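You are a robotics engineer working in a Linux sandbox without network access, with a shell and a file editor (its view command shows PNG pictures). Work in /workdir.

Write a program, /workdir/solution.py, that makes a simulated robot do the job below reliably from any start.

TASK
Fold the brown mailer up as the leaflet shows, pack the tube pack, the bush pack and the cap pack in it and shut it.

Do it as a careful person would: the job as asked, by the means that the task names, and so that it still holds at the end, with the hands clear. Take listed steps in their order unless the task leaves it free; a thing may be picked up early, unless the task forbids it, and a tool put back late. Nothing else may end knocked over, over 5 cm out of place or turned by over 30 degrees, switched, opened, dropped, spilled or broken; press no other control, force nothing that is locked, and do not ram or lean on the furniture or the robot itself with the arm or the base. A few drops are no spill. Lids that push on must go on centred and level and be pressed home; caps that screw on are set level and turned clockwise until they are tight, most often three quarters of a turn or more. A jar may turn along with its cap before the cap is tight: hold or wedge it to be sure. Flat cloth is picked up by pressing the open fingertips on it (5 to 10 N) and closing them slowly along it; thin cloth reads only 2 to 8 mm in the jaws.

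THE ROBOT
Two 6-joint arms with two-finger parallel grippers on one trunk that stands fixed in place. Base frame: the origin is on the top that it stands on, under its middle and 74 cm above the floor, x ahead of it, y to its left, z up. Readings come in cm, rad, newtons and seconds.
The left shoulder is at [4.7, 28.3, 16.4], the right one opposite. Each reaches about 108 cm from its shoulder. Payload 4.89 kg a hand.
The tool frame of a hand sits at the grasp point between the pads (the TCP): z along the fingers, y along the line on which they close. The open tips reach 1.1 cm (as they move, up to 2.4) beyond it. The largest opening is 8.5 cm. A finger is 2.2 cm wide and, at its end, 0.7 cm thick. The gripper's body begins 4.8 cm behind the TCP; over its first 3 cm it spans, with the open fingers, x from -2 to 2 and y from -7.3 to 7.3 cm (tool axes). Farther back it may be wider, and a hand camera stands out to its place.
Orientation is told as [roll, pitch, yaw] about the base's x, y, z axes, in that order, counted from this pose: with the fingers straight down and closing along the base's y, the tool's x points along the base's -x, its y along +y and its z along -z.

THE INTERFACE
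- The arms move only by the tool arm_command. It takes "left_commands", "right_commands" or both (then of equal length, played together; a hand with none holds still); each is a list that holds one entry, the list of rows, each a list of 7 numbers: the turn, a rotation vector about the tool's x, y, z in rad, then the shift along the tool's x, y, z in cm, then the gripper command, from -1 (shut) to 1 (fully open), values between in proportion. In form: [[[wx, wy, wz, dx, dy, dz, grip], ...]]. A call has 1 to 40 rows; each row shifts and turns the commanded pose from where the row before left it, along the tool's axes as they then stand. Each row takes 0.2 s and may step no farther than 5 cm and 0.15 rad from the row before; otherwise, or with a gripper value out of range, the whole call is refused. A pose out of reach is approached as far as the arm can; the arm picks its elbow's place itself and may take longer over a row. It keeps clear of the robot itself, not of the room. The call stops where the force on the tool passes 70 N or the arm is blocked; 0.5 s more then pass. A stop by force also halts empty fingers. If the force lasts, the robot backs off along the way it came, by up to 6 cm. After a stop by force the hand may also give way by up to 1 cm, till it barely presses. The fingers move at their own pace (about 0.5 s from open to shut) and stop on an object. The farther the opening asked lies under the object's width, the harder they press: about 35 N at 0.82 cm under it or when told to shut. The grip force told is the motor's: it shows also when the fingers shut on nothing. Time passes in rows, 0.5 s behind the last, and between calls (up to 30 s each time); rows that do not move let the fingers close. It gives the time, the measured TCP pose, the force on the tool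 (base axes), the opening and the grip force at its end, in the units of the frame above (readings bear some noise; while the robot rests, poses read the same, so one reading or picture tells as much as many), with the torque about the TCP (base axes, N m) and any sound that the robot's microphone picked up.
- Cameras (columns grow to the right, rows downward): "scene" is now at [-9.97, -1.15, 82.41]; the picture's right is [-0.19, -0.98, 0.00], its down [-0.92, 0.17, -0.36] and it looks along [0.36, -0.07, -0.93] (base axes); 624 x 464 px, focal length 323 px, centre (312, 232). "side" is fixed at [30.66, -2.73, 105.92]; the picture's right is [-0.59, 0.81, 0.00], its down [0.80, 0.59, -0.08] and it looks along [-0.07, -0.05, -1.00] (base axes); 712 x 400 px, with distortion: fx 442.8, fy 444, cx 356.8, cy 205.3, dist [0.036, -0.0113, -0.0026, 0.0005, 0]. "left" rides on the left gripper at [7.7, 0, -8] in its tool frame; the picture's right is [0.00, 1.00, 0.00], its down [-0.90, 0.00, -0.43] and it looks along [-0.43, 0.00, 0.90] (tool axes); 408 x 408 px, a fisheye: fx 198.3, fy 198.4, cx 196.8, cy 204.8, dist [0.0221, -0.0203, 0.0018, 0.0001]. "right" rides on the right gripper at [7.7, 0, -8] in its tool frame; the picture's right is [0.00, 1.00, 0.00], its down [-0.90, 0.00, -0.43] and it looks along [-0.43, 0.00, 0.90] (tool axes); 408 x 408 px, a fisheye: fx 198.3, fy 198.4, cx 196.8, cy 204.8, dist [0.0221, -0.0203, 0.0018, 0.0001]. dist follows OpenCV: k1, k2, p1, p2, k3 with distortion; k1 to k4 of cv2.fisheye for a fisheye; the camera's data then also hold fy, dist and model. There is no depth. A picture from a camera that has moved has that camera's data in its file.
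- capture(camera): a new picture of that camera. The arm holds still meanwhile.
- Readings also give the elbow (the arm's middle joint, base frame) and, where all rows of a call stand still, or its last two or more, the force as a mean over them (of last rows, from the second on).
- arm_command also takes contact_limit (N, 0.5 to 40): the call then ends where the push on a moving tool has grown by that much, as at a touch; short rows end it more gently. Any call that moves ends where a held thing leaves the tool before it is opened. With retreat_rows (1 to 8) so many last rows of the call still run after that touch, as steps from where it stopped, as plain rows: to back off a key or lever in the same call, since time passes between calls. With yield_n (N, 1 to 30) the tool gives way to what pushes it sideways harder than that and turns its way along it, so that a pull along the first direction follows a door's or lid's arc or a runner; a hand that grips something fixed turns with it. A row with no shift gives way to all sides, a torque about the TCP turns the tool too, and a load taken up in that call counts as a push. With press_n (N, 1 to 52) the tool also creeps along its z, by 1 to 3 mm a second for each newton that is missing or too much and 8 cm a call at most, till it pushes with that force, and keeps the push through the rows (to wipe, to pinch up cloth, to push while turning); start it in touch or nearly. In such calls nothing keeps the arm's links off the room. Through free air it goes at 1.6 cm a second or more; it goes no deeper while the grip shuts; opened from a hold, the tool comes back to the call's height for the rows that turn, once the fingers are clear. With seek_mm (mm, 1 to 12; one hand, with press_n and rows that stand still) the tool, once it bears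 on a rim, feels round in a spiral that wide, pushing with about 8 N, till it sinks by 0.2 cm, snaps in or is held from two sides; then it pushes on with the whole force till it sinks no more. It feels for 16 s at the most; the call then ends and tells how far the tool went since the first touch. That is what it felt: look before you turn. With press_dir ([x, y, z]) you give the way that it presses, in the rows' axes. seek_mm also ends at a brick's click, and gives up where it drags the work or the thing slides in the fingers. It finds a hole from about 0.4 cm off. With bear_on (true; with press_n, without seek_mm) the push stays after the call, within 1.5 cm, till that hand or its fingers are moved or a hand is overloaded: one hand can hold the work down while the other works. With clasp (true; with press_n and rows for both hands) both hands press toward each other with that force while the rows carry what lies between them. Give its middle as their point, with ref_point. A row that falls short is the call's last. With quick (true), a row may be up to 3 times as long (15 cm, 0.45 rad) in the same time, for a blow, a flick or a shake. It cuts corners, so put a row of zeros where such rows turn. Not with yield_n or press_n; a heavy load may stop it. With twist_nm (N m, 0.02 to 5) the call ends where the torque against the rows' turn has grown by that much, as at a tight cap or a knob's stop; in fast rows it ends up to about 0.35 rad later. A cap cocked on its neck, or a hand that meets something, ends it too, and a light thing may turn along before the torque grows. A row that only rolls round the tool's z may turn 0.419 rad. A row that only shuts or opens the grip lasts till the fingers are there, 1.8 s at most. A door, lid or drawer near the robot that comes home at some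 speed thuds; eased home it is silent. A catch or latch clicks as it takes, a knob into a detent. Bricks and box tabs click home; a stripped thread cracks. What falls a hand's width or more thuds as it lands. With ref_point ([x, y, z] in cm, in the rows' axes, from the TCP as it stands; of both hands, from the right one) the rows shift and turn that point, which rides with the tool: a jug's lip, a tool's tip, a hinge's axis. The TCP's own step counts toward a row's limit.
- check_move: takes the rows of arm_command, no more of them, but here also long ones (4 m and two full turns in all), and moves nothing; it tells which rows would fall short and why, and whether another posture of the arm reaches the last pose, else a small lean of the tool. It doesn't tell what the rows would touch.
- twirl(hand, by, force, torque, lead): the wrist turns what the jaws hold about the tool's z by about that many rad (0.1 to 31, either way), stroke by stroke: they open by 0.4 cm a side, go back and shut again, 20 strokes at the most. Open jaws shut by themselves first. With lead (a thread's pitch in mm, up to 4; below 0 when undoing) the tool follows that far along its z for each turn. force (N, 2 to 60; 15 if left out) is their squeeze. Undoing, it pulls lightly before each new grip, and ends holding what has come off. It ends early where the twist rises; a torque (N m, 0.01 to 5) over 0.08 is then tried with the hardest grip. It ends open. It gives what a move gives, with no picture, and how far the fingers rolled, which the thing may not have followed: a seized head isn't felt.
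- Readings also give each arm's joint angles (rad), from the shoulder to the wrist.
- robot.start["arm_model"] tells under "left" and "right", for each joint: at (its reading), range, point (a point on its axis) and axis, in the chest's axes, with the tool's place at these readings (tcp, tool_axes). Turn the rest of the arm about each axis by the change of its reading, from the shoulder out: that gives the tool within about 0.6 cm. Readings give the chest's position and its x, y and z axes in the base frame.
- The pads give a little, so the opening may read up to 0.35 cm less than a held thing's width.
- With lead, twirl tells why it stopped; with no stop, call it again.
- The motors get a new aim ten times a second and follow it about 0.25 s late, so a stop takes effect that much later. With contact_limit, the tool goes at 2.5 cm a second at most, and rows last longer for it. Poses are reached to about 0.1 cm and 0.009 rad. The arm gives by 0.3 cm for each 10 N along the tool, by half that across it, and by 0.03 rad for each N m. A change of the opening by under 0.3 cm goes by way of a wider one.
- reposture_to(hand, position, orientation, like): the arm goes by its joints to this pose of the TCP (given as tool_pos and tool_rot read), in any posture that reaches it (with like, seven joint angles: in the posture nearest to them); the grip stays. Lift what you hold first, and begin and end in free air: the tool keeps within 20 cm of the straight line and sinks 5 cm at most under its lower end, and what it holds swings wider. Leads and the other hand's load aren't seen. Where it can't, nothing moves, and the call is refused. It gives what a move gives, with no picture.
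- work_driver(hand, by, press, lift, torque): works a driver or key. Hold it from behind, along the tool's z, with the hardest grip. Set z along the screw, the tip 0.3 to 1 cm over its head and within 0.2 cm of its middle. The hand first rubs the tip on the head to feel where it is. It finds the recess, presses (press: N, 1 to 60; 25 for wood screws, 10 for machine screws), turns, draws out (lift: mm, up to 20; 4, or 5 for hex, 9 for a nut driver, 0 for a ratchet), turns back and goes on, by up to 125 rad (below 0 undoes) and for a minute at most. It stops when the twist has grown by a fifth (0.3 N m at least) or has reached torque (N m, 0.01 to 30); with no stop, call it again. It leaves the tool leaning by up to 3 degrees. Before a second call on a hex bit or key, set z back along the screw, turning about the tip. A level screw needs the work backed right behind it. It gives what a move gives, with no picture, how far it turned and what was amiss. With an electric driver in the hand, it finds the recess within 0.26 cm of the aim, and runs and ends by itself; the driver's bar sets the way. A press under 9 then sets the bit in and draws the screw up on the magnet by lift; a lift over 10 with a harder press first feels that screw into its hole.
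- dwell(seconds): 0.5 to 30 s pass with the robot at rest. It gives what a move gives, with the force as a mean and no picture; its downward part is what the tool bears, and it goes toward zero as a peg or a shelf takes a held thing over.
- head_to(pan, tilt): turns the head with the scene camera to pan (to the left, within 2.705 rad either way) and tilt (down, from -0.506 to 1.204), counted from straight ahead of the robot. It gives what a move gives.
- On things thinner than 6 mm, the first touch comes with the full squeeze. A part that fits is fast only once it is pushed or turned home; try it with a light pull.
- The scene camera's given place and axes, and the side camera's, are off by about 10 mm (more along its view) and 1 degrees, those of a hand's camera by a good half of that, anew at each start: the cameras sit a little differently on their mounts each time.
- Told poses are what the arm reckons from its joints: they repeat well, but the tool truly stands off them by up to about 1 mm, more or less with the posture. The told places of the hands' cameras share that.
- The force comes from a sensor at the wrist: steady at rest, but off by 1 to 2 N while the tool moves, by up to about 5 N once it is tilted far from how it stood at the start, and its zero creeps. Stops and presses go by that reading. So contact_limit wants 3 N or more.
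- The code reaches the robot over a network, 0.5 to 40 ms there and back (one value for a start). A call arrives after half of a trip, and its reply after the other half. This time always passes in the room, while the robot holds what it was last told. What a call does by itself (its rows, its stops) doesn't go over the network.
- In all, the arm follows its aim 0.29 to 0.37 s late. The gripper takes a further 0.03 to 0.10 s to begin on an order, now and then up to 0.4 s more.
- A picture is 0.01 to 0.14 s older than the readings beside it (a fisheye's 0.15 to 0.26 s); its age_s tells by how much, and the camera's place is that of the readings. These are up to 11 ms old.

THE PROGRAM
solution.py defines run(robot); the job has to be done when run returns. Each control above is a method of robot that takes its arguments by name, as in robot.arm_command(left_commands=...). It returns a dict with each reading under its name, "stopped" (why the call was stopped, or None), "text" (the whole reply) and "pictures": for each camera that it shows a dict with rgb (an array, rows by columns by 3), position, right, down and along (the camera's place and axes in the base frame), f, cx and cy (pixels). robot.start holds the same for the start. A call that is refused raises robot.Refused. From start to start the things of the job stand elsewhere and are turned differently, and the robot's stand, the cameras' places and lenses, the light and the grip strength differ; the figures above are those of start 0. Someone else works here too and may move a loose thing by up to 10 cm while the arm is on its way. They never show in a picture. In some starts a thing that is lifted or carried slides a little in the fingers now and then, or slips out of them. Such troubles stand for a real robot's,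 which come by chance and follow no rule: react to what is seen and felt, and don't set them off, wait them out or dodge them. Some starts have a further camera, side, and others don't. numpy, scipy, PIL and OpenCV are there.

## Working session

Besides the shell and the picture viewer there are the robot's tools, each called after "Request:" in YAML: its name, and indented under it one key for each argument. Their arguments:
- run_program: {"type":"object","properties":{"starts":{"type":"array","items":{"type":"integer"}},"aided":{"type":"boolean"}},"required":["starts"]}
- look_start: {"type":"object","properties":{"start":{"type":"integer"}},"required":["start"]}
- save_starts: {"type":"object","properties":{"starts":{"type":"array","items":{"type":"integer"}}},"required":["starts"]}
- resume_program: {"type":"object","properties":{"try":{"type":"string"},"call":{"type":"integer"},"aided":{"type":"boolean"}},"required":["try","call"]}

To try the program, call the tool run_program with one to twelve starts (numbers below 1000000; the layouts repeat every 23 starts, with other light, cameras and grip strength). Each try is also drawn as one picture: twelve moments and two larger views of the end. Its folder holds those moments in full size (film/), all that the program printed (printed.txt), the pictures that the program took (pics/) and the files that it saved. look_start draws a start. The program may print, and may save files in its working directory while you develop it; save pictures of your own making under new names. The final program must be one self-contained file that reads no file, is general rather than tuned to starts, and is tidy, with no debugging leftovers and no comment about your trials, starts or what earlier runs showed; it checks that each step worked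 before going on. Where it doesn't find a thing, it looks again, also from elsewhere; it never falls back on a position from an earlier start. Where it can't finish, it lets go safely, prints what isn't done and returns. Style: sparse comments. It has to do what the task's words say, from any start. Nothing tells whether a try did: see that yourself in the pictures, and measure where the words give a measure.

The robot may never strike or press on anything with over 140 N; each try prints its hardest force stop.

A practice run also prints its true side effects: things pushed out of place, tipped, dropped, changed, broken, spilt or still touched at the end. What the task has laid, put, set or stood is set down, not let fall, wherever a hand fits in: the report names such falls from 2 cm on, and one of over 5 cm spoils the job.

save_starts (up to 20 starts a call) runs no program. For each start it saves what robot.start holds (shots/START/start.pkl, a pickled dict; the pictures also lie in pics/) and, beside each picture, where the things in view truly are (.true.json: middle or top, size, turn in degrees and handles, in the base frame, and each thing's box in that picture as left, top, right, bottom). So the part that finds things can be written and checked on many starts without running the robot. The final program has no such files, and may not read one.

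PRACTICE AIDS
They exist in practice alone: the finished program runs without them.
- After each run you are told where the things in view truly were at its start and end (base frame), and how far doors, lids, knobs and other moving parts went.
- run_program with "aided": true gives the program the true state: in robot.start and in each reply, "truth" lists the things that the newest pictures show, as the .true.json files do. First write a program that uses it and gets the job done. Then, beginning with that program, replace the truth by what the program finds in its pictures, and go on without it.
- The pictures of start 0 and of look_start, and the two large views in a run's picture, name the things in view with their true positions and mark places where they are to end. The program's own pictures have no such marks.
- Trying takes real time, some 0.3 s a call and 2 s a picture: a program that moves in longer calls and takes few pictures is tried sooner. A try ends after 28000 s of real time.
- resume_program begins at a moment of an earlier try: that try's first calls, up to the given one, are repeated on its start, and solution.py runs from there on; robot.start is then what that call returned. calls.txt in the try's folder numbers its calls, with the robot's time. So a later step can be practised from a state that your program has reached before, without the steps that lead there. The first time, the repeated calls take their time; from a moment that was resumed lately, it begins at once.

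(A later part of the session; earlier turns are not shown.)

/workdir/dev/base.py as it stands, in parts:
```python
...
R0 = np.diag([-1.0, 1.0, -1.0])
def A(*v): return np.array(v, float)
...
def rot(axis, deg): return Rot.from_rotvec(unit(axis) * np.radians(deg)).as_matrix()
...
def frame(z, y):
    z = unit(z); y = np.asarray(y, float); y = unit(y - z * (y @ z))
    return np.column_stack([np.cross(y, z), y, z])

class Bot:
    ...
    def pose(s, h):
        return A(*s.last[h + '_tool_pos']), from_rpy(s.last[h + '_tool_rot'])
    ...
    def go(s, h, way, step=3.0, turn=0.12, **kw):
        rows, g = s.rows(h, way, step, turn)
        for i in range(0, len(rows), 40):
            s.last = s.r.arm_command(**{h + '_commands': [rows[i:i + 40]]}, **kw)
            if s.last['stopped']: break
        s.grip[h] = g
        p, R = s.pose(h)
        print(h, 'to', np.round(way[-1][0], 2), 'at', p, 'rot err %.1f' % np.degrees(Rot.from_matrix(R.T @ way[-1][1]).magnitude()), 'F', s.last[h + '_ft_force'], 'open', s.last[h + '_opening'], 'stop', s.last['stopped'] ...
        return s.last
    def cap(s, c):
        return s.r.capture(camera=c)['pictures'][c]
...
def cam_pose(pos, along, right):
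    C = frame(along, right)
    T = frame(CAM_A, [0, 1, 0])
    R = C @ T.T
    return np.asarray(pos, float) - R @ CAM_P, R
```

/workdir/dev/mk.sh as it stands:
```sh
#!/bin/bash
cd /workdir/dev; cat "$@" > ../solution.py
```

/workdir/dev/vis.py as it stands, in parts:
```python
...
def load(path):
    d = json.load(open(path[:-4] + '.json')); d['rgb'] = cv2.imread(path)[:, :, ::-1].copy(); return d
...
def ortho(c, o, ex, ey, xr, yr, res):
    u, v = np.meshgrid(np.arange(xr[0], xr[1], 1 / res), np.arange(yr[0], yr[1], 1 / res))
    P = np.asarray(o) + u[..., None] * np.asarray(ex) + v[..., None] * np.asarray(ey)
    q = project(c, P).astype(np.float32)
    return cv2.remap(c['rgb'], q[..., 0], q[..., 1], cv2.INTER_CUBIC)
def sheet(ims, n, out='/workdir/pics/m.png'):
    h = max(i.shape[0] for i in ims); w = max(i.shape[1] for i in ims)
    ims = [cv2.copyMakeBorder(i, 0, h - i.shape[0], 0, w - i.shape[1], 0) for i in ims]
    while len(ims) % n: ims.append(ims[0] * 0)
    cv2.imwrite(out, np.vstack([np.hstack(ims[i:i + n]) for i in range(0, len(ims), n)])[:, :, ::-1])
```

View /workdir/pics/m.png

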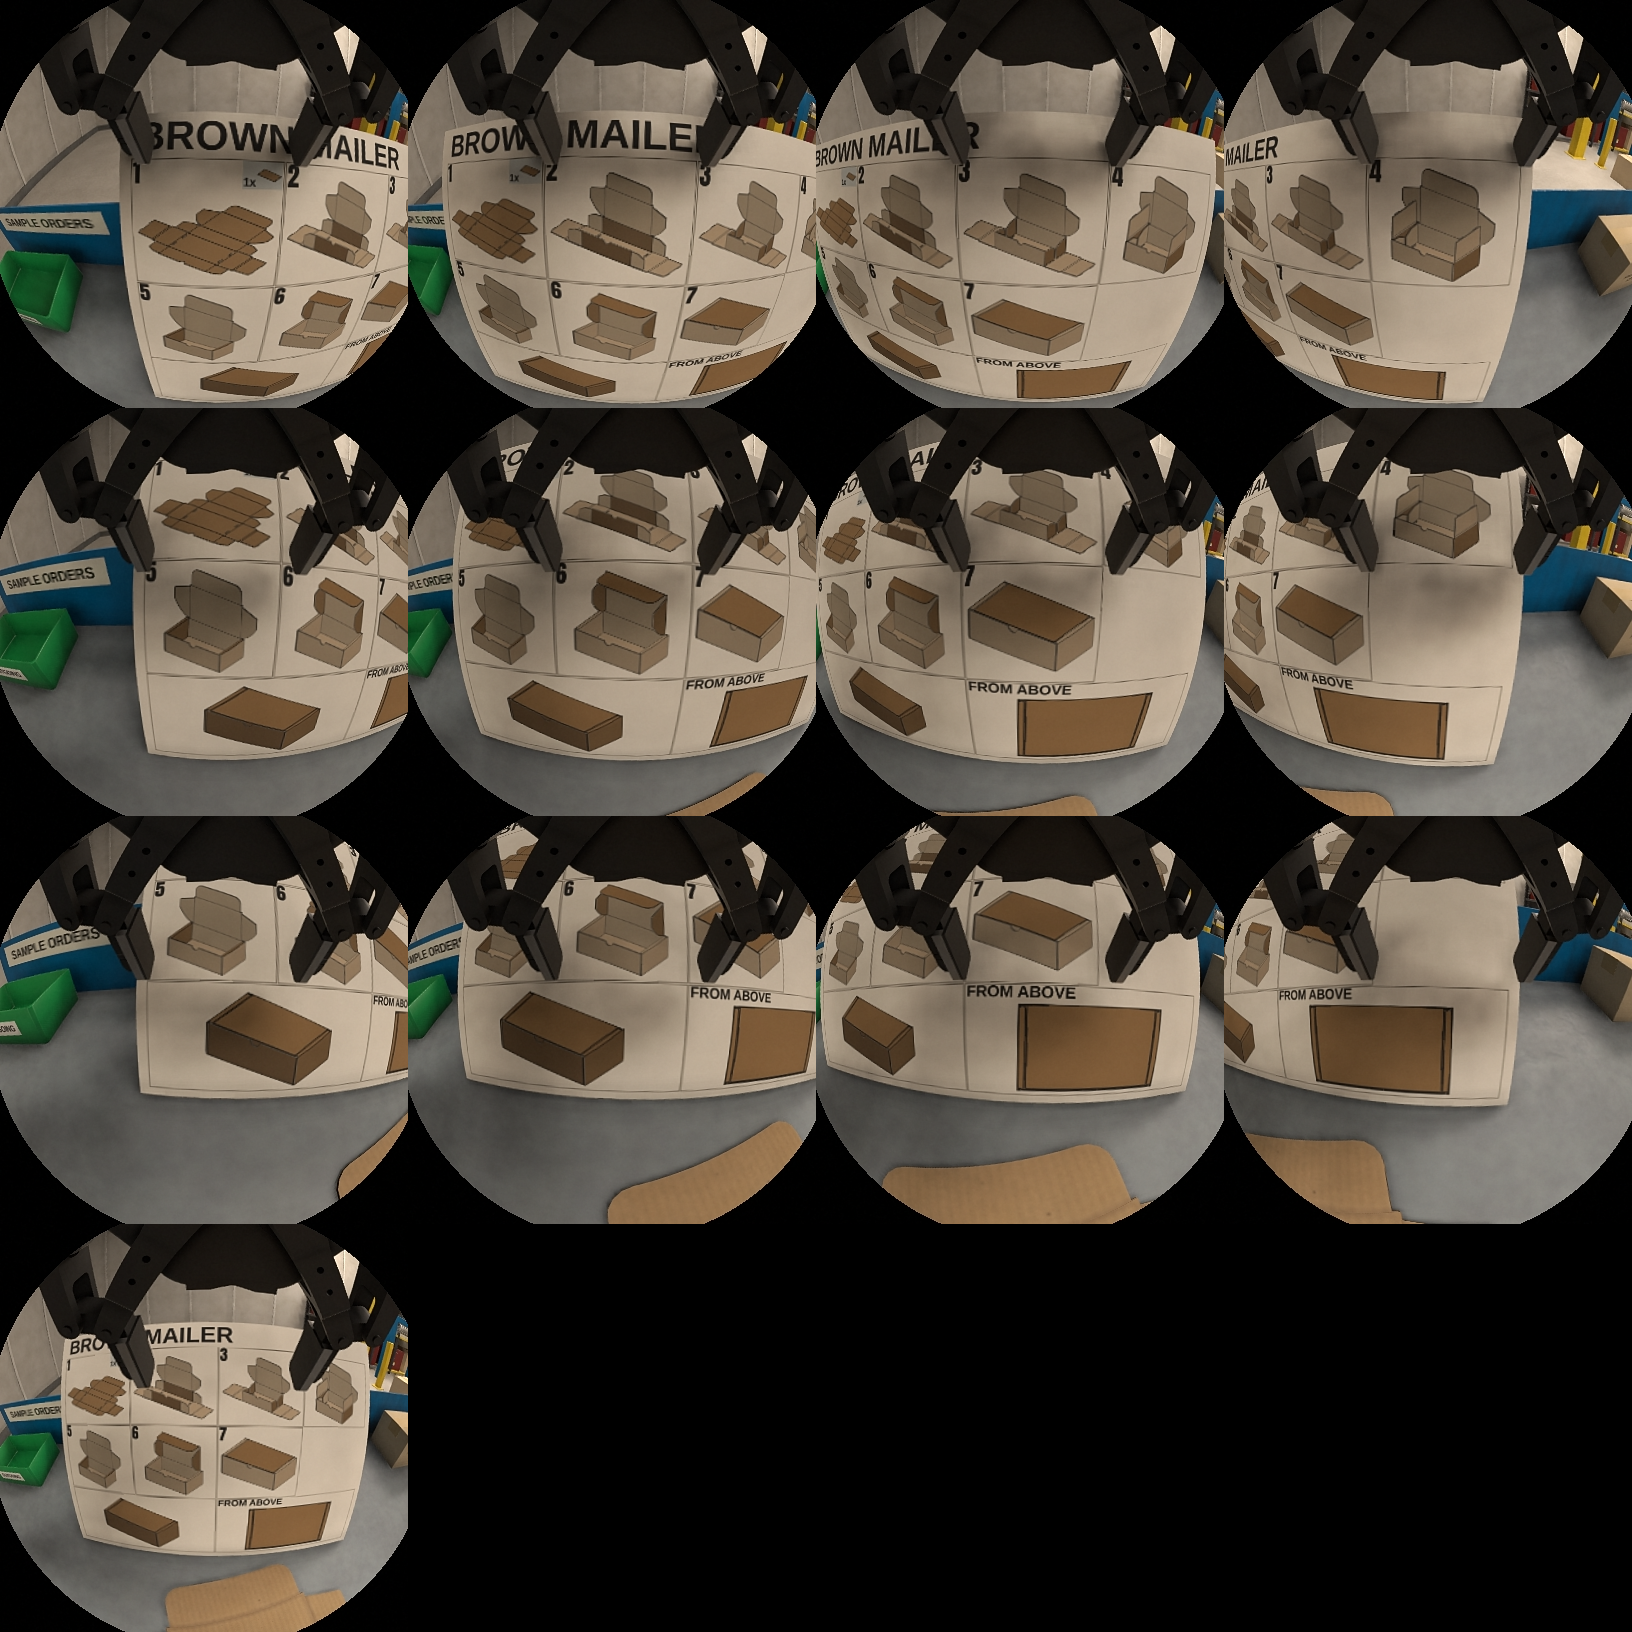

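```bash
cd /workdir/dev && python3 - <<'EOF'
from vis import *
fs=sorted(glob.glob('/workdir/runs/004_start20/pics/0*_left.png'))[2:]
I=[load(f)['rgb'][::-1,::-1] for f in fs]
sel=[0,1,2,3,4,5,6,10]
sheet([cv2.resize(I[i][160:290,130:290],None,fx=3,fy=3,interpolation=cv2.INTER_CUBIC) for i in sel],4)
import collections
acc=collections.defaultdict(list)
for s in range(23):
    t={}
    for f in glob.glob(f'../shots/{s}/pics/*.true.json'):
        for x in json.load(open(f))['things']: t[x['name']]=x
    m=t['brown mailer']; 
    a=np.radians(m['yaw']); R=np.array([[np.cos(a),-np.sin(a),0],[np.sin(a),np.cos(a),0],[0,0,1]]); c=np.array([*m['centre'][:2],0])
    for n,x in t.items():
        if 'pivot' in x:
            acc[n].append(np.r_[(x['centre']-c)@R,(x['pivot']-c)@R,np.array(x['axis'])@R,(x['handles'][0]-c)@R if 'handles' in x else [0,0,0], x['shut_open']])
    acc['in'].append((t['brown mailer inside']['top']-c)@R)
np.set_printoptions(precision=2,suppress=True,linewidth=200)
for n in sorted(acc): print(n[13:].ljust(18),len(acc[n]),np.mean(acc[n],0))
EOF
```

```text
back wall          3 [-0.03  9.18  0.2  -0.03  5.91  0.2   1.    0.    0.    0.    0.    0.   90.    0.  ]
front wall         19 [-0.02 -9.13  0.2  -0.02 -5.89  0.2  -1.    0.    0.    0.    0.    0.   90.    0.  ]
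left back ear      8 [-12.63   9.05   0.2   -9.99   9.24   0.2    0.     1.     0.   -14.69   8.63   0.2   90.     0.  ]
left front ear     17 [-12.63  -9.01   0.2  -10.02  -9.21   0.2    0.     1.     0.   -14.7   -8.61   0.2   90.     0.  ]
left inner wall    12 [-20.72   0.01   0.2  -17.51   0.02   0.2    0.     1.     0.   -23.14   0.03   0.2   90.     0.  ]
left lid wing      4 [-11.65  18.21   0.2   -9.26  18.     0.2   -0.     1.     0.   -14.03  19.37   0.2   90.     0.  ]
left outer wall    14 [-13.61   0.02   0.2  -10.33   0.02   0.2    0.     1.     0.     0.     0.     0.    90.     0.  ]
left wall top      13 [-17.18   0.01   0.2  -16.82   0.02   0.2    0.     1.     0.     0.     0.     0.    90.     0.  ]
lid                3 [-0.04 18.17  0.2  -0.04 12.43  0.2   1.    0.    0.    0.    0.    0.   90.    0.  ]
right back ear     4 [12.64  9.04  0.2   9.99  9.24  0.2  -0.   -1.    0.   14.69  8.64  0.2  90.    0.  ]
right front ear    14 [12.64 -9.01  0.2  10.   -9.22  0.2   0.   -1.    0.   14.7  -8.62  0.2  90.    0.  ]
right inner wall   10 [20.72 -0.    0.2  17.51 -0.    0.2  -0.   -1.    0.   23.14  0.    0.2  90.    0.  ]
right lid wing     3 [11.56 18.25  0.2   9.14 18.04  0.2   0.   -1.    0.   13.98 19.45  0.2  90.    0.  ]
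right outer wall   11 [13.59 -0.02  0.2  10.34 -0.01  0.2   0.   -1.    0.    0.    0.    0.   90.    0.  ]
right wall top     10 [17.19  0.01  0.2  16.84  0.    0.2   0.   -1.    0.    0.    0.    0.   90.    0.  ]
tuck flap          3 [-0.07 26.83  0.2  -0.04 23.9   0.2   1.    0.    0.   -0.08 28.91  0.2  90.    0.  ]
                   23 [-0.01  0.41  0.3 ]
```

View /workdir/pics/m.png

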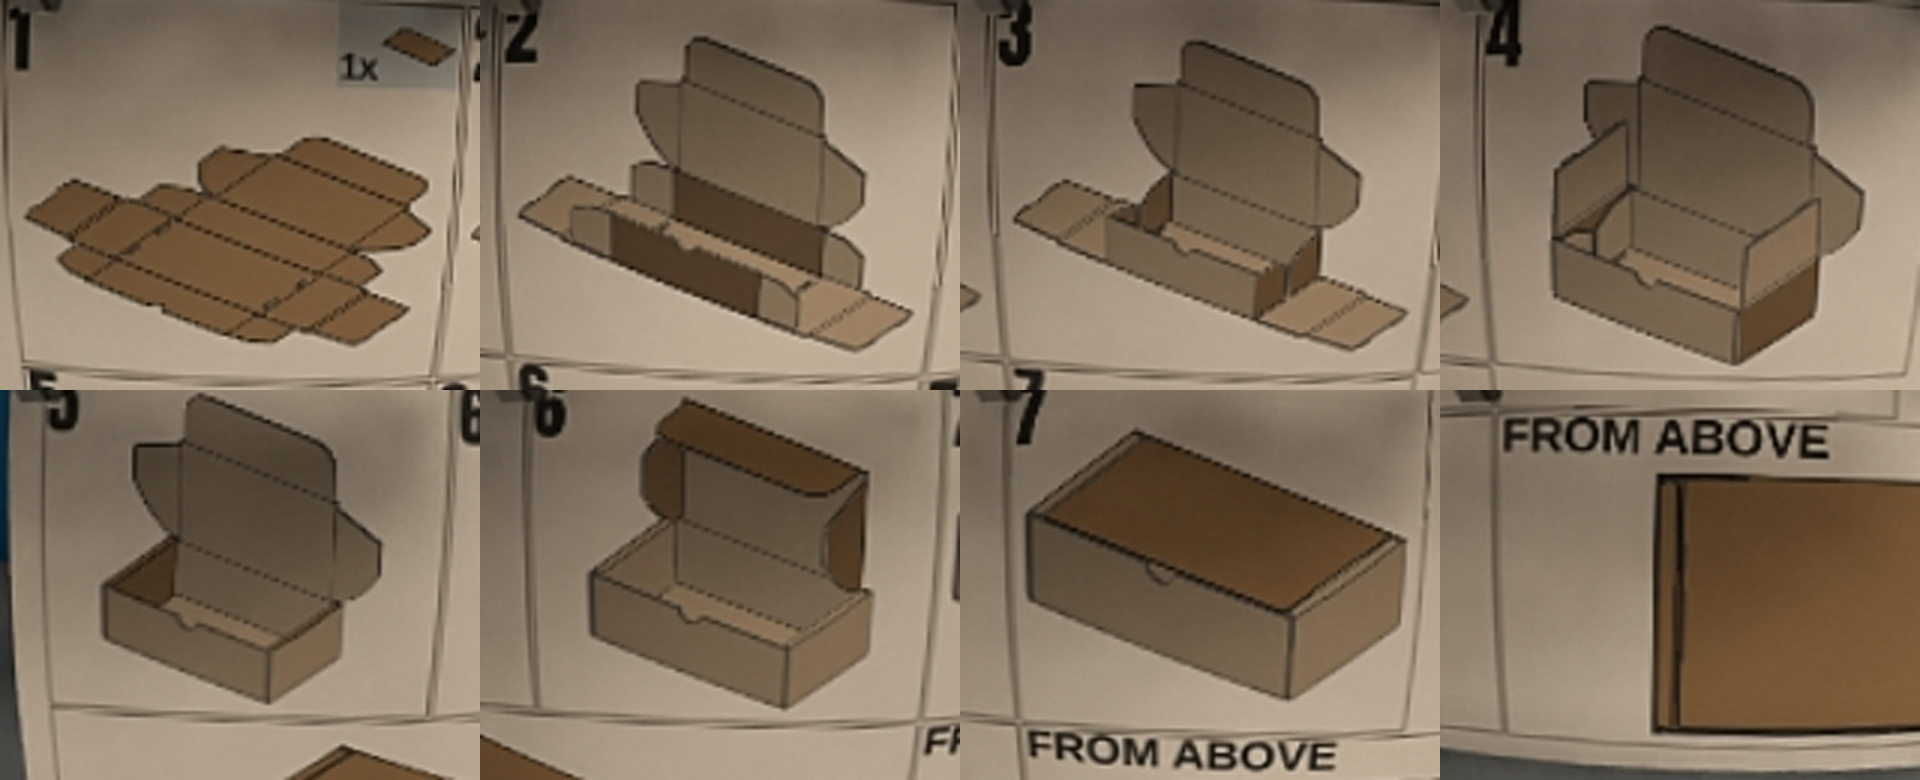

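```bash
cd /workdir/dev && python3 -m pip list 2>/dev/null | head -40; sed -i "s/^        print(h, 'to'/        log(h, 'to'/" base.py && cat >> base.py <<'EOF'
_LOG = open('log.txt', 'w')
def log(*a):
    print(*a, file=_LOG, flush=True)
def truth(r): return {t['name'].replace('brown mailer ', ''): t for t in r.get('truth', [])}
def mframe(r):
    m = truth(r)['brown mailer']; M = rot([0,0,1], m['yaw']); o = A(m['centre'][0], m['centre'][1], 0)
    return o, M
EOF
cat > e1.py <<'EOF'
def run(robot):
    b = Bot(robot)
    o, M = mframe(robot.start)
    b.go('left', [(A(40,45,30), R0)])
    for u, v in ((0,15),(14,0),(20,0),(13,9),(12,19),(0,24),(8,26),(12,-8),(0,-2)):
        c = o + M @ A(u, v, 0)
        p, R = cam_pose(c + A(0,0,16 if u or v!=15 else 26), [0,0,-1], [0,-1,0])
        b.go('right', [(p+A(0,0,6), R), (p, R)]); r = robot.capture(camera='right')
        log(b.last['text'] if b.last['stopped'] else '')
    log(r)
    for z in (3, 8, 20):
        p, R = cam_pose(A(30,-12,z+12), [-1,0.4,-0.5], [-0.4,-1,0])
        b.go('right', [(p+A(0,0,6), R), (p, R)]); b.cap('right')
    b.go('right', [(A(25,0,15), R0)])
    for tgt in (A(12,0,15),A(8,0,15),A(4,0,15),A(0,0,15),A(-6,0,15),A(0,-10,5)):
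        rows,_ = b.rows('right', [(tgt, R0)])
        log(tgt, robot.check_move(right_commands=[rows]))
EOF
./mk.sh base.py e1.py
```

```text
(no output)
```

Request:
run_program:
  starts: [20]
  aided: true

```text
start 20: the program ran to its end; ended at 38 s after 32 calls; force stops 0; side effects: mailer on the floor; mailer leaflet is still touched; picture: runs/005_start20/film.png
truly, at the start (base frame, cm): brown mailer middle [14.5, 8.3, 0.2], turned -81.0 degrees; tube pack middle [27.1, 36.3, 0.9], turned 84.0 degrees; brown mailer inside top [14.9, 8.4, 0.3], turned -81.0 degrees; bush pack middle [29.8, -13.9, 0.9], turned 74.0 degrees; cap pack middle [14.6, -28.3, 0.9], turned 18.0 degrees; leaflet middle [57.0, 14.0, 13.3], turned -94.0 degrees; brown mailer tuck flap middle [41.0, 12.7, 0.2], turned to -0.0 degrees (shut 90.0, open 0.0); brown mailer left lid wing middle [30.6, 22.8, 0.2], turned to 0.0 degrees (shut 90.0, open 0.0); brown mailer lid middle [32.4, 11.3, 0.2], turned to -0.0 degrees (shut 90.0, open 0.0); supply carton middle [63.5, -41.0, 5.0], turned -94.0 degrees; brown mailer left back ear middle [21.4, 22.3, 0.2], turned to 0.0 degrees (shut 90.0, open 0.0); brown mailer right lid wing middle [34.4, -0.1, 0.2], turned to 0.0 degrees (shut 90.0, open 0.0); brown mailer back wall middle [23.6, 9.8, 0.2], turned to -0.0 degrees (shut 90.0, open 0.0); bench bin middle [63.5, 61.0, 3.0], turned -87.0 degrees; brown mailer left outer wall middle [12.3, 21.7, 0.2], turned to -0.0 degrees (shut 90.0, open 0.0); brown mailer left wall top middle [11.7, 25.3, 0.2], turned to 0.0 degrees (shut 90.0, open 0.0)
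truly, at the end (base frame, cm): brown mailer middle [-40.0, -0.7, -73.8], turned -112.0 degrees; tube pack middle [19.9, 41.3, 0.9], turned 51.0 degrees; brown mailer inside top [-40.4, -0.6, -74.0], turned -112.0 degrees; bush pack middle [29.8, -13.9, 0.9], turned 74.0 degrees; cap pack middle [14.6, -28.3, 0.9], turned 18.0 degrees; leaflet middle [19.5, 22.8, 13.3], turned -135.0 degrees; bench bin middle [63.5, 61.0, 3.0], turned -87.0 degrees
truly, parts that move: brown mailer tuck flap turns from 90 (shut) to 0 (open) degrees: -0 at the start, -0 to -0 on the way, -0 at the end; brown mailer left lid wing turns from 90 (shut) to 0 (open) degrees: 0 at the start, 0 to 0 on the way, 0 at the end; brown mailer lid turns from 90 (shut) to 0 (open) degrees: -0 at the start, -0 to -0 on the way, -0 at the end; brown mailer left back ear turns from 90 (shut) to 0 (open) degrees: 0 at the start, 0 to 0 on the way, 0 at the end; brown mailer right lid wing turns from 90 (shut) to 0 (open) degrees: 0 at the start, 0 to 0 on the way, 0 at the end; brown mailer back wall turns from 90 (shut) to 0 (open) degrees: -0 at the start, -0 to -0 on the way, -0 at the end; brown mailer left outer wall turns from 90 (shut) to 0 (open) degrees: -0 at the start, -0 to -0 on the way, -0 at the end; brown mailer left wall top turns from 90 (shut) to 0 (open) degrees: 0 at the start, 0 to 0 on the way, 0 at the end
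```

```bash
cd /workdir/dev && cut -c1-420 ../runs/005_start20/log.txt | grep -v "^$" ; ls ../runs/005_start20/ ../runs/005_start20/pics | tr '\n' ' '; python3 - <<'EOF'
from vis import *
fs=sorted(glob.glob('/workdir/runs/005_start20/pics/0*_right.png'))[1:]
sheet([load(f)['rgb'] for f in fs],4)
EOF
```

```text
left to [40. 45. 30.] at [39.96 44.96 30.03] rot err 0.3 F [0.1, -0.7, -0.3] open 8.53 stop None q [-0.494, -0.435, 0.0, 2.023, 1.588, 1.567, -0.494]
right to [25.8  10.65 15.47] at [25.79 10.64 15.62] rot err 1.3 F [3.0, -3.3, 4.6] open 8.53 stop None q [1.131, 0.223, 0.0, 1.951, 2.381, 1.95, -2.053]
right to [13.18 -5.53  5.47] at [13.27 -5.6   5.34] rot err 1.3 F [-0.1, -0.2, 1.0] open 8.53 stop None q [1.295, 0.077, 0.0, 2.494, 2.691, 2.019, -1.868]
right to [ 14.12 -11.45   5.47] at [ 14.14 -11.39   5.54] rot err 0.2 F [0.7, -0.1, 1.1] open 8.53 stop None q [1.192, -0.075, 0.0, 2.651, 2.747, 1.983, -1.988]
right to [21.91 -3.13  5.47] at [21.97 -3.11  5.45] rot err 0.3 F [0.3, -0.3, 1.1] open 8.53 stop None q [1.079, 0.152, 0.0, 2.435, 2.808, 1.957, -2.107]
right to [31.63 -0.58  5.47] at [31.62 -0.6   5.44] rot err 0.2 F [0.9, -0.2, 1.2] open 8.53 stop None q [0.911, 0.265, 0.0, 2.304, 2.855, 1.918, -2.283]
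right to [34.69 12.05  5.47] at [34.65 12.02  5.43] rot err 0.1 F [0.7, 0.4, 1.2] open 8.53 stop None q [1.009, 0.48, 0.0, 1.932, 2.662, 1.944, -2.182]
right to [37.92  4.47  5.47] at [37.93  4.48  5.48] rot err 0.1 F [0.4, -0.5, 1.1] open 8.53 stop None q [0.873, 0.393, 0.0, 2.101, 2.791, 1.908, -2.32]
right to [ 4.96 -4.8   5.47] at [10.57 -3.17 10.44] rot err 0.4 F [0.5, -0.1, 1.0] open 8.53 stop None q [1.37, -0.023, 0.0, 2.372, 2.445, 2.005, -1.784]
right to [9.01 7.99 5.47] at [10.59 -3.16 10.44] rot err 0.4 F [0.4, -0.2, 1.3] open 8.53 stop None q [1.37, -0.023, 0.0, 2.372, 2.443, 2.004, -1.785]
{'stopped': None, 'text': 'taken', 'taken': '', 'truth': [{'name': 'brown mailer', 'centre': [-40.0, -0.7, -73.8], 'size': [20.6, 11.8, 0.3], 'yaw': -112.0, 'tilt': 180, 'foot_top_z': [-74.0, -73.7]}, {'name': 'tube pack', 'centre': [19.9, 41.3, 0.9], 'size': [13.5, 3.4, 1.7], 'yaw': 51.0, 'tilt': 0, 'foot_top_z': [0.0, 1.7]}, {'name': 'brown mailer inside', 'top': [-40.4, -0.6, -74.0], 'size': [16.2, 9.1], 'yaw': -1
        [0, 0, 0],
        [0, 1, 1],
        ...,
        [0, 0, 0],
        [0, 0, 0],
        [3, 2, 2]],
       [[0, 0, 0],
        [0, 0, 0],
        [0, 0, 0],
        ...,
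        [0, 0, 0],
        [0, 0, 0],
        [2, 1, 0]],
       [[0, 0, 0],
        [0, 0, 0],
        [0, 0, 0],
        ...,
        [1, 2, 0],
        [1, 0, 0],
        [4, 2, 2]],
       ...,
       [[1, 1, 1],
        [2, 1, 1],
        [1, 0, 0],
        ...,
        [1, 1, 2],
        [0, 1, 1],
        [1, 1, 1]],
       [[1, 0, 1],
        [1, 0, 1],
        [0, 0, 0],
        ...,
        [0, 1, 1],
        [1, 2, 1],
        [3, 2, 1]],
       [[1, 0, 0],
        [0, 0, 0],
        [0, 0, 0],
        ...,
        [3, 3, 2],
        [0, 0, 0],
        [0, 0, 0]]], shape=(408, 408, 3), dtype=uint8)}}}
right to [19.76 -7.9  13.75] at [19.73 -7.86 13.78] rot err 0.2 F [0.3, 0.6, -0.1] open 8.53 stop None q [0.449, -0.093, 0.0, 2.241, 1.639, 1.08, -2.447]
right to [19.76 -7.9  18.75] at [19.78 -7.95 18.7 ] rot err 0.2 F [0.4, 0.8, -0.4] open 8.53 stop None q [0.447, -0.162, 0.0, 2.155, 1.482, 1.082, -2.449]
right to [19.76 -7.9  30.75] at [19.75 -7.79 30.79] rot err 0.2 F [0.0, 0.2, 0.2] open 8.53 stop None q [0.45, -0.239, 0.0, 1.897, 1.147, 1.08, -2.438]
right to [25.  0. 15.] at [25.04 -0.12 14.93] rot err 0.3 F [0.4, 0.0, 0.2] open 8.53 stop None q [0.852, 0.005, 0.0, 2.094, 2.098, 1.576, 0.852]
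[12.  0. 15.] {'stopped': None, 'text': 'every row is in reach', 'every row is in reach': '', 'truth': [{'name': 'brown mailer', 'centre': [-40.0, -0.7, -73.8], 'size': [20.6, 11.8, 0.3], 'yaw': -112.0, 'tilt': 180, 'foot_top_z': [-74.0, -73.7]}, {'name': 'tube pack', 'centre': [19.9, 41.3, 0.9], 'size': [13.5, 3.4, 1.7], 'yaw': 51.0, 'tilt': 0, 'foot_top_z': [0.0, 1.7]}, {'name': 'brown mailer inside', 'top': [-40.4
[ 8.  0. 15.] {'stopped': None, 'text': 'every row is in reach', 'every row is in reach': '', 'truth': [{'name': 'brown mailer', 'centre': [-40.0, -0.7, -73.8], 'size': [20.6, 11.8, 0.3], 'yaw': -112.0, 'tilt': 180, 'foot_top_z': [-74.0, -73.7]}, {'name': 'tube pack', 'centre': [19.9, 41.3, 0.9], 'size': [13.5, 3.4, 1.7], 'yaw': 51.0, 'tilt': 0, 'foot_top_z': [0.0, 1.7]}, {'name': 'brown mailer inside', 'top': [-40.4
[ 4.  0. 15.] {'stopped': None, 'text': "right hand would fall short: row 7, 8 (row 7: the arm would meet the robot's body; short by 1.3 cm and 0.0 rad; no clear posture reaches the last pose from here; it does with the tool turned by [-0.524, 0.0, 0.0] rad about the base axes)", 'right hand would fall short': "row 7, 8 (row 7: the arm would meet the robot's body; short by 1.3 cm and 0.0 rad; no clear posture reaches
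[ 0.  0. 15.] {'stopped': None, 'text': "right hand would fall short: row 7, 8, 9 (row 7: the arm would meet the robot's body; short by 2.4 cm and 0.0 rad; no clear posture reaches the last pose from here; it does with the tool turned by [-0.367, 0.367, 0.0] rad about the base axes)", 'right hand would fall short': "row 7, 8, 9 (row 7: the arm would meet the robot's body; short by 2.4 cm and 0.0 rad; no clear posture
[-6.  0. 15.] {'stopped': None, 'text': "right hand would fall short: row 7, 8, 9, 10, 11 (row 7: the arm would meet the robot's body; short by 2.7 cm and 0.0 rad; no clear posture reaches the last pose from here)", 'right hand would fall short': "row 7, 8, 9, 10, 11 (row 7: the arm would meet the robot's body; short by 2.7 cm and 0.0 rad; no clear posture reaches the last pose from here)", 'truth': [{'name': 'brown 
[  0. -10.   5.] {'stopped': None, 'text': "right hand would fall short: row 9, 10 (row 9: the arm would meet the robot's body; short by 1.3 cm and 0.0 rad; no clear posture reaches the last pose from here; it does with the tool turned by [0.262, 0.0, 0.0] rad about the base axes)", 'right hand would fall short': "row 9, 10 (row 9: the arm would meet the robot's body; short by 1.3 cm and 0.0 rad; no clear posture rea
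../runs/005_start20/: calls.txt film film.png log.txt pics printed.txt solution.py  ../runs/005_start20/pics: 000_left.json 000_left.png 000_right.json 000_right.png 000_scene.json 000_scene.png 000_side.json 000_side.png 004_right.json 004_right.png 006_right.json 006_right.png 008_right.json 008_right.png 011_right.json 011_right.png 013_right.json 013_right.png 015_right.json 015_right.png 018_right.json 018_right.png 020_right.json 020_right.png 022_right.json 022_right.png 025_right.json 025_right.png 027_right.json 027_right.png 029_right.json 029_right.png 
```

View /workdir/runs/005_start20/film.png

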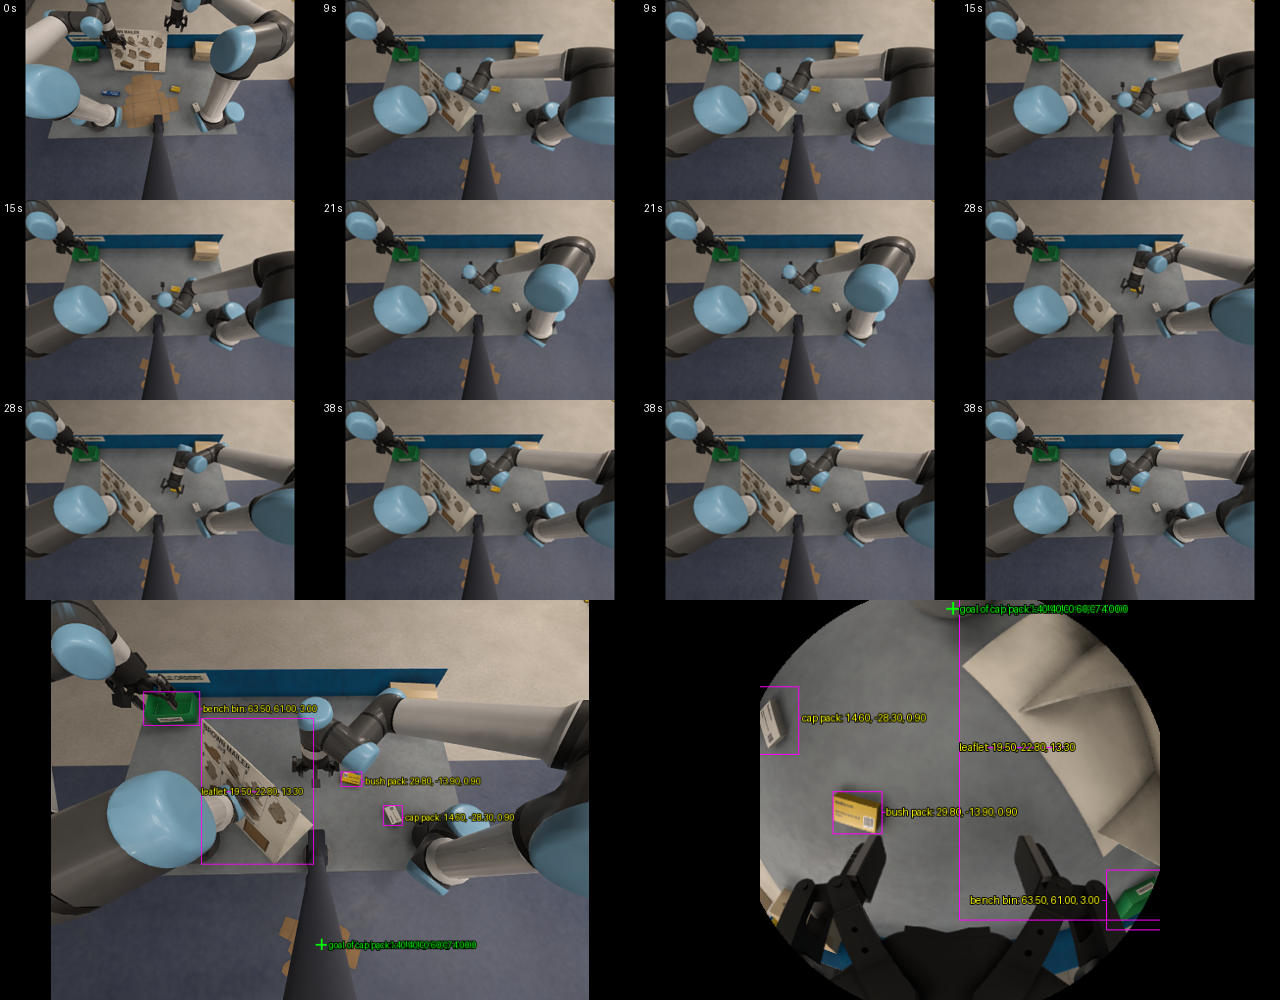

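View /workdir/pics/m.png

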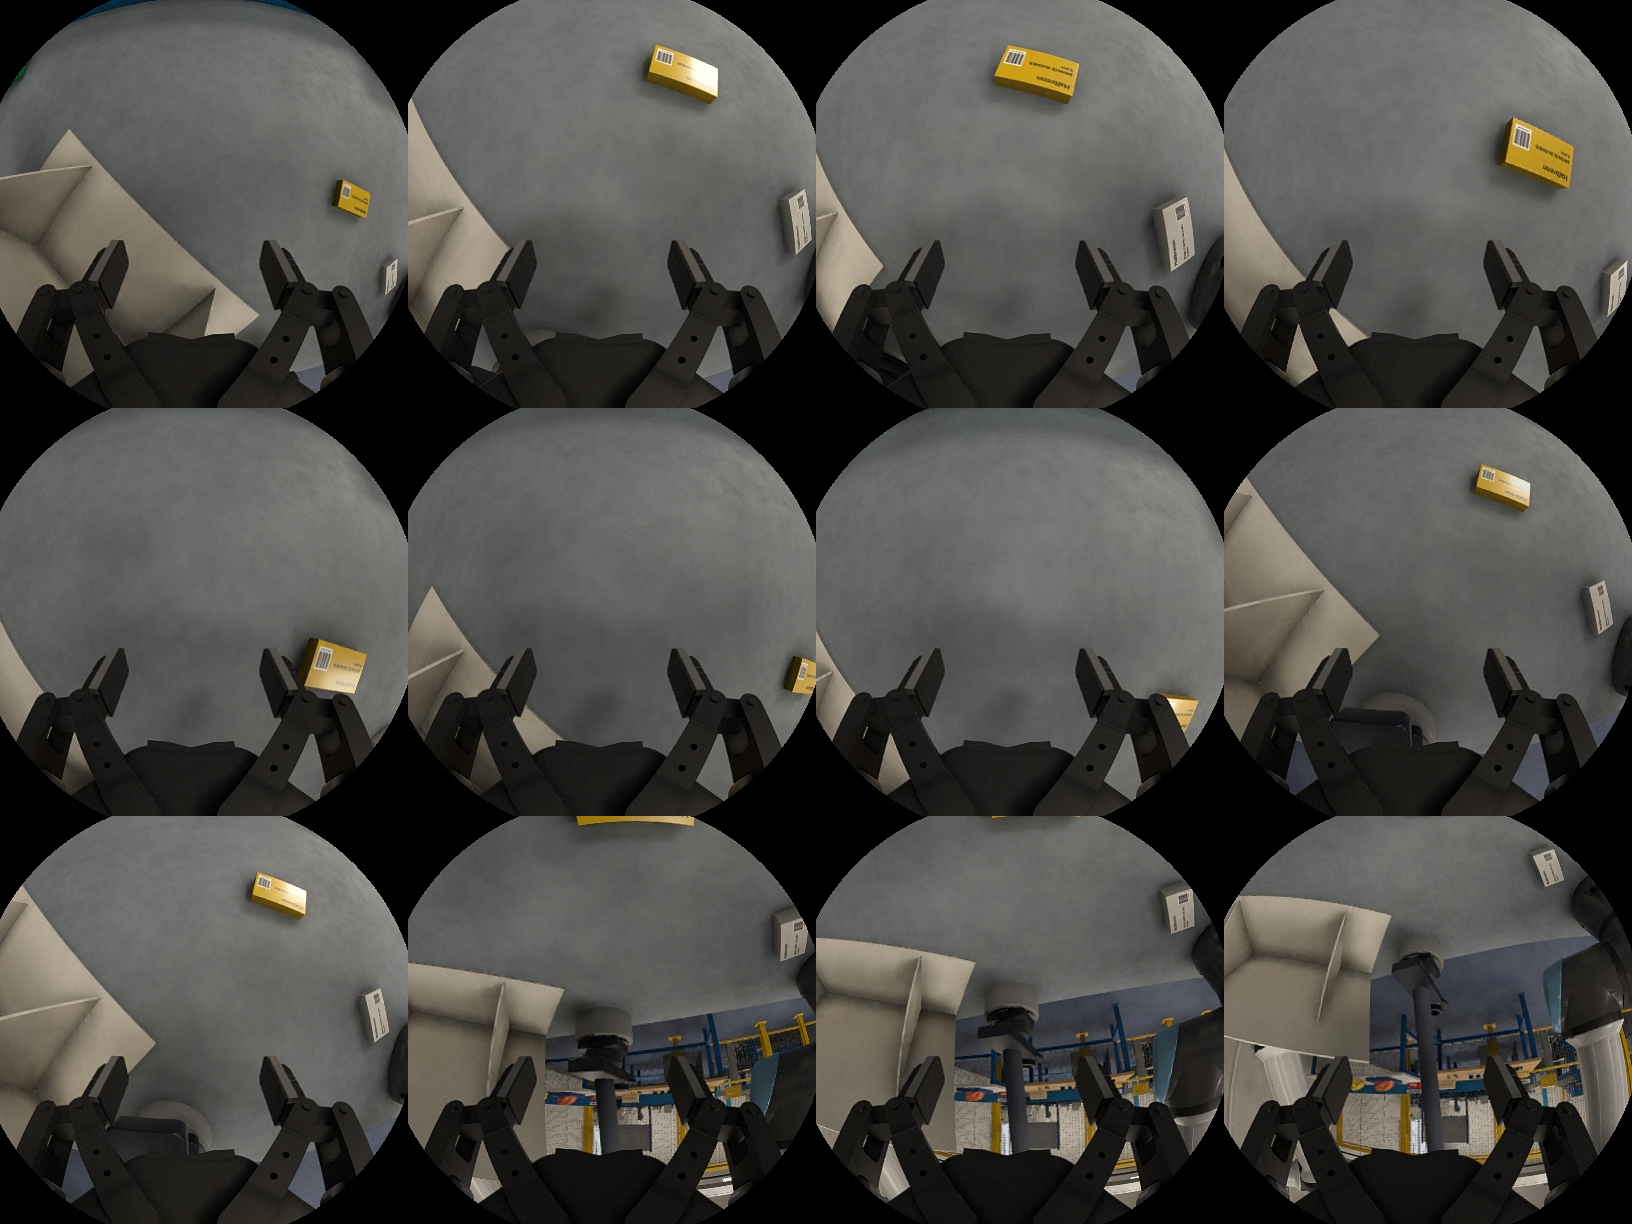

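```bash
cd /workdir/dev && cat > e1.py <<'EOF'
def run(robot):
    b = Bot(robot)
    o, M = mframe(robot.start)
    for h,s in (('left',1),('right',-1)):
        p,R=b.pose(h)
        b.go(h, [(A(p[0],p[1],42), R0),(A(35,s*40,42), R0)])
    b.go('right', [(A(25,-10,35), R0)])
    for u, v in ((0,15),(0,24),(8,26),(12,19),(13,9),(14,0),(20,0),(14,-8)):
        c = o + M @ A(u, v, 0)
        p, R = cam_pose(c + A(0,0,17 if u or v!=15 else 30), [0,0,-1], [1,0,0])
        b.go('right', [(p+A(0,0,3), R), (p, R)]); r = robot.capture(camera='right')
    b.go('right', [(A(22,-12,15), R0)])
    p, R = cam_pose(A(22,-14,7), [-1,0.6,-0.2], [-0.6,-1,0])
    R = frame([-1,0.6,-0.45],[0.6,1,0])
    b.go('right', [(A(14,-14,6), R)]); b.cap('right')
EOF
./mk.sh base.py e1.py
```

```text
(no output)
```

Request:
run_program:
  starts: [20]
  aided: true

```text
start 20: the program ran to its end; ended at 31 s after 22 calls; force stops 0; side effects: none; picture: runs/006_start20/film.png
truly, at the start (base frame, cm): brown mailer middle [14.5, 8.3, 0.2], turned -81.0 degrees; tube pack middle [27.1, 36.3, 0.9], turned 84.0 degrees; brown mailer inside top [14.9, 8.4, 0.3], turned -81.0 degrees; bush pack middle [29.8, -13.9, 0.9], turned 74.0 degrees; cap pack middle [14.6, -28.3, 0.9], turned 18.0 degrees; leaflet middle [57.0, 14.0, 13.3], turned -94.0 degrees; brown mailer tuck flap middle [41.0, 12.7, 0.2], turned to -0.0 degrees (shut 90.0, open 0.0); brown mailer left lid wing middle [30.6, 22.8, 0.2], turned to 0.0 degrees (shut 90.0, open 0.0); brown mailer lid middle [32.4, 11.3, 0.2], turned to -0.0 degrees (shut 90.0, open 0.0); supply carton middle [63.5, -41.0, 5.0], turned -94.0 degrees; brown mailer left back ear middle [21.4, 22.3, 0.2], turned to 0.0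 degrees (shut 90.0, open 0.0); brown mailer right lid wing middle [34.4, -0.1, 0.2], turned to 0.0 degrees (shut 90.0, open 0.0); brown mailer back wall middle [23.6, 9.8, 0.2], turned to -0.0 degrees (shut 90.0, open 0.0); bench bin middle [63.5, 61.0, 3.0], turned -87.0 degrees; brown mailer left outer wall middle [12.3, 21.7, 0.2], turned to -0.0 degrees (shut 90.0, open 0.0); brown mailer left wall top middle [11.7, 25.3, 0.2], turned to 0.0 degrees (shut 90.0, open 0.0)
truly, at the end (base frame, cm): brown mailer middle [14.5, 8.3, 0.2], turned -81.0 degrees; tube pack middle [27.1, 36.3, 0.9], turned 84.0 degrees; brown mailer inside top [14.9, 8.4, 0.3], turned -81.0 degrees; bush pack middle [29.8, -13.9, 0.9], turned 74.0 degrees; cap pack middle [14.6, -28.3, 0.9], turned 18.0 degrees; brown mailer right inner wall middle [17.9, -12.1, 0.2], turned to 0.0 degrees (shut 90.0, open 0.0); brown mailer right wall top middle [17.4, -8.6, 0.2], turned to 0.0 degrees (shut 90.0, open 0.0); brown mailer right outer wall middle [16.8, -5.1, 0.2], turned to -0.0 degrees (shut 90.0, open 0.0); brown mailer right front ear middle [7.7, -5.6, 0.2], turned to -0.0 degrees (shut 90.0, open 0.0); brown mailer right back ear middle [25.5, -2.6, 0.2], turned to 0.0 degrees (shut 90.0, open 0.0); brown mailer front wall middle [5.5, 6.8, 0.2], turned to 0.0 degrees (shut 90.0, open 0.0); brown mailer right lid wing middle [34.4, -0.1, 0.2], turned to 0.0 degrees (shut 90.0, open 0.0); brown mailer back wall middle [23.6, 9.8, 0.2], turned to -0.0 degrees (shut 90.0, open 0.0); brown mailer lid middle [32.4, 11.3, 0.2], turned to -0.0 degrees (shut 90.0, open 0.0); brown mailer left front ear middle [3.6, 19.3, 0.2], turned to -0.0 degrees (shut 90.0, open 0.0); brown mailer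 left outer wall middle [12.3, 21.7, 0.2], turned to -0.0 degrees (shut 90.0, open 0.0)
truly, parts that move: brown mailer tuck flap turns from 90 (shut) to 0 (open) degrees: -0 at the start, -0 to -0 on the way, -0 at the end; brown mailer left lid wing turns from 90 (shut) to 0 (open) degrees: 0 at the start, 0 to 0 on the way, 0 at the end; brown mailer lid turns from 90 (shut) to 0 (open) degrees: -0 at the start, -0 to -0 on the way, -0 at the end; brown mailer left back ear turns from 90 (shut) to 0 (open) degrees: 0 at the start, 0 to 0 on the way, 0 at the end; brown mailer right lid wing turns from 90 (shut) to 0 (open) degrees: 0 at the start, 0 to 0 on the way, 0 at the end; brown mailer back wall turns from 90 (shut) to 0 (open) degrees: -0 at the start, -0 to -0 on the way, -0 at the end; brown mailer left outer wall turns from 90 (shut) to 0 (open) degrees: -0 at the start, -0 to -0 on the way, -0 at the end; brown mailer left wall top turns from 90 (shut) to 0 (open) degrees: 0 at the start, 0 to 0 on the way, 0 at the end
```

```bash
cd /workdir/dev && cut -c1-100 ../runs/006_start20/log.txt | tail -10; python3 - <<'EOF'
from vis import *
fs=sorted(glob.glob('/workdir/runs/006_start20/pics/0*_right.png'))[1:]
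a=np.radians(-81); ex=np.array([np.cos(a),np.sin(a),0]); ey=np.array([-np.sin(a),np.cos(a),0]); o=np.array([14.5,8.3,0.3])
ims=[]
for i,(u,v) in zip((2,3,4,6),((8,26),(12,19),(13,9),(20,0))):
    c=load(fs[i]); res=40
    x0,y0=u-8,v-8
    im=ortho(c,o,ex,ey,(x0,x0+16),(y0,y0+16),res)
    for k in range(16):
        for j in range(16):
            cv2.circle(im,(k*res,j*res),1,(0,0,255),-1)
        cv2.putText(im,str(x0+k),(k*res-8,10),0,0.4,(255,255,255)); cv2.putText(im,str(y0+k),(0,k*res+4),0,0.4,(255,255,255))
    ims.append(im)
ims.append(cv2.resize(load(fs[7])['rgb'],(640,640)));ims.append(cv2.resize(load(fs[-1])['rgb'],(640,640)))
sheet(ims,3)
EOF
```

```text
right to [29.32  7.13 19.47] at [29.31  7.09 19.51] rot err 0.2 F [-0.5, 0.4, 0.5] open 8.53 stop No
right to [38.2   8.54  6.47] at [38.23  8.59  6.48] rot err 0.1 F [-0.7, -0.1, 0.6] open 8.53 stop N
right to [41.43  0.95  6.47] at [41.37  0.93  6.44] rot err 0.1 F [0.0, 0.2, 0.6] open 8.53 stop Non
right to [35.14 -4.09  6.47] at [35.18 -4.01  6.51] rot err 0.2 F [-0.9, 0.4, 1.2] open 8.53 stop No
right to [25.42 -6.64  6.47] at [25.35 -6.65  6.45] rot err 0.3 F [-0.6, 0.1, 0.4] open 8.53 stop No
right to [16.69 -9.04  6.47] at [16.72 -9.1   6.9 ] rot err 0.3 F [-0.2, -0.1, 0.6] open 8.53 stop N
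right to [ 17.63 -14.97   6.47] at [16.76 -9.08  6.9 ] rot err 0.3 F [-0.4, 0.3, 0.7] open 8.53 stop
right to [  8.79 -10.29   6.47] at [16.76 -9.08  6.91] rot err 0.3 F [-0.5, 0.3, 0.8] open 8.53 stop
right to [ 22. -12.  15.] at [ 22.01 -11.98  15.  ] rot err 0.3 F [-0.1, -0.3, -0.3] open 8.53 stop 
right to [ 14. -14.   6.] at [ 13.95 -14.1    6.06] rot err 0.3 F [0.5, 0.0, 0.2] open 8.53 stop Non
```

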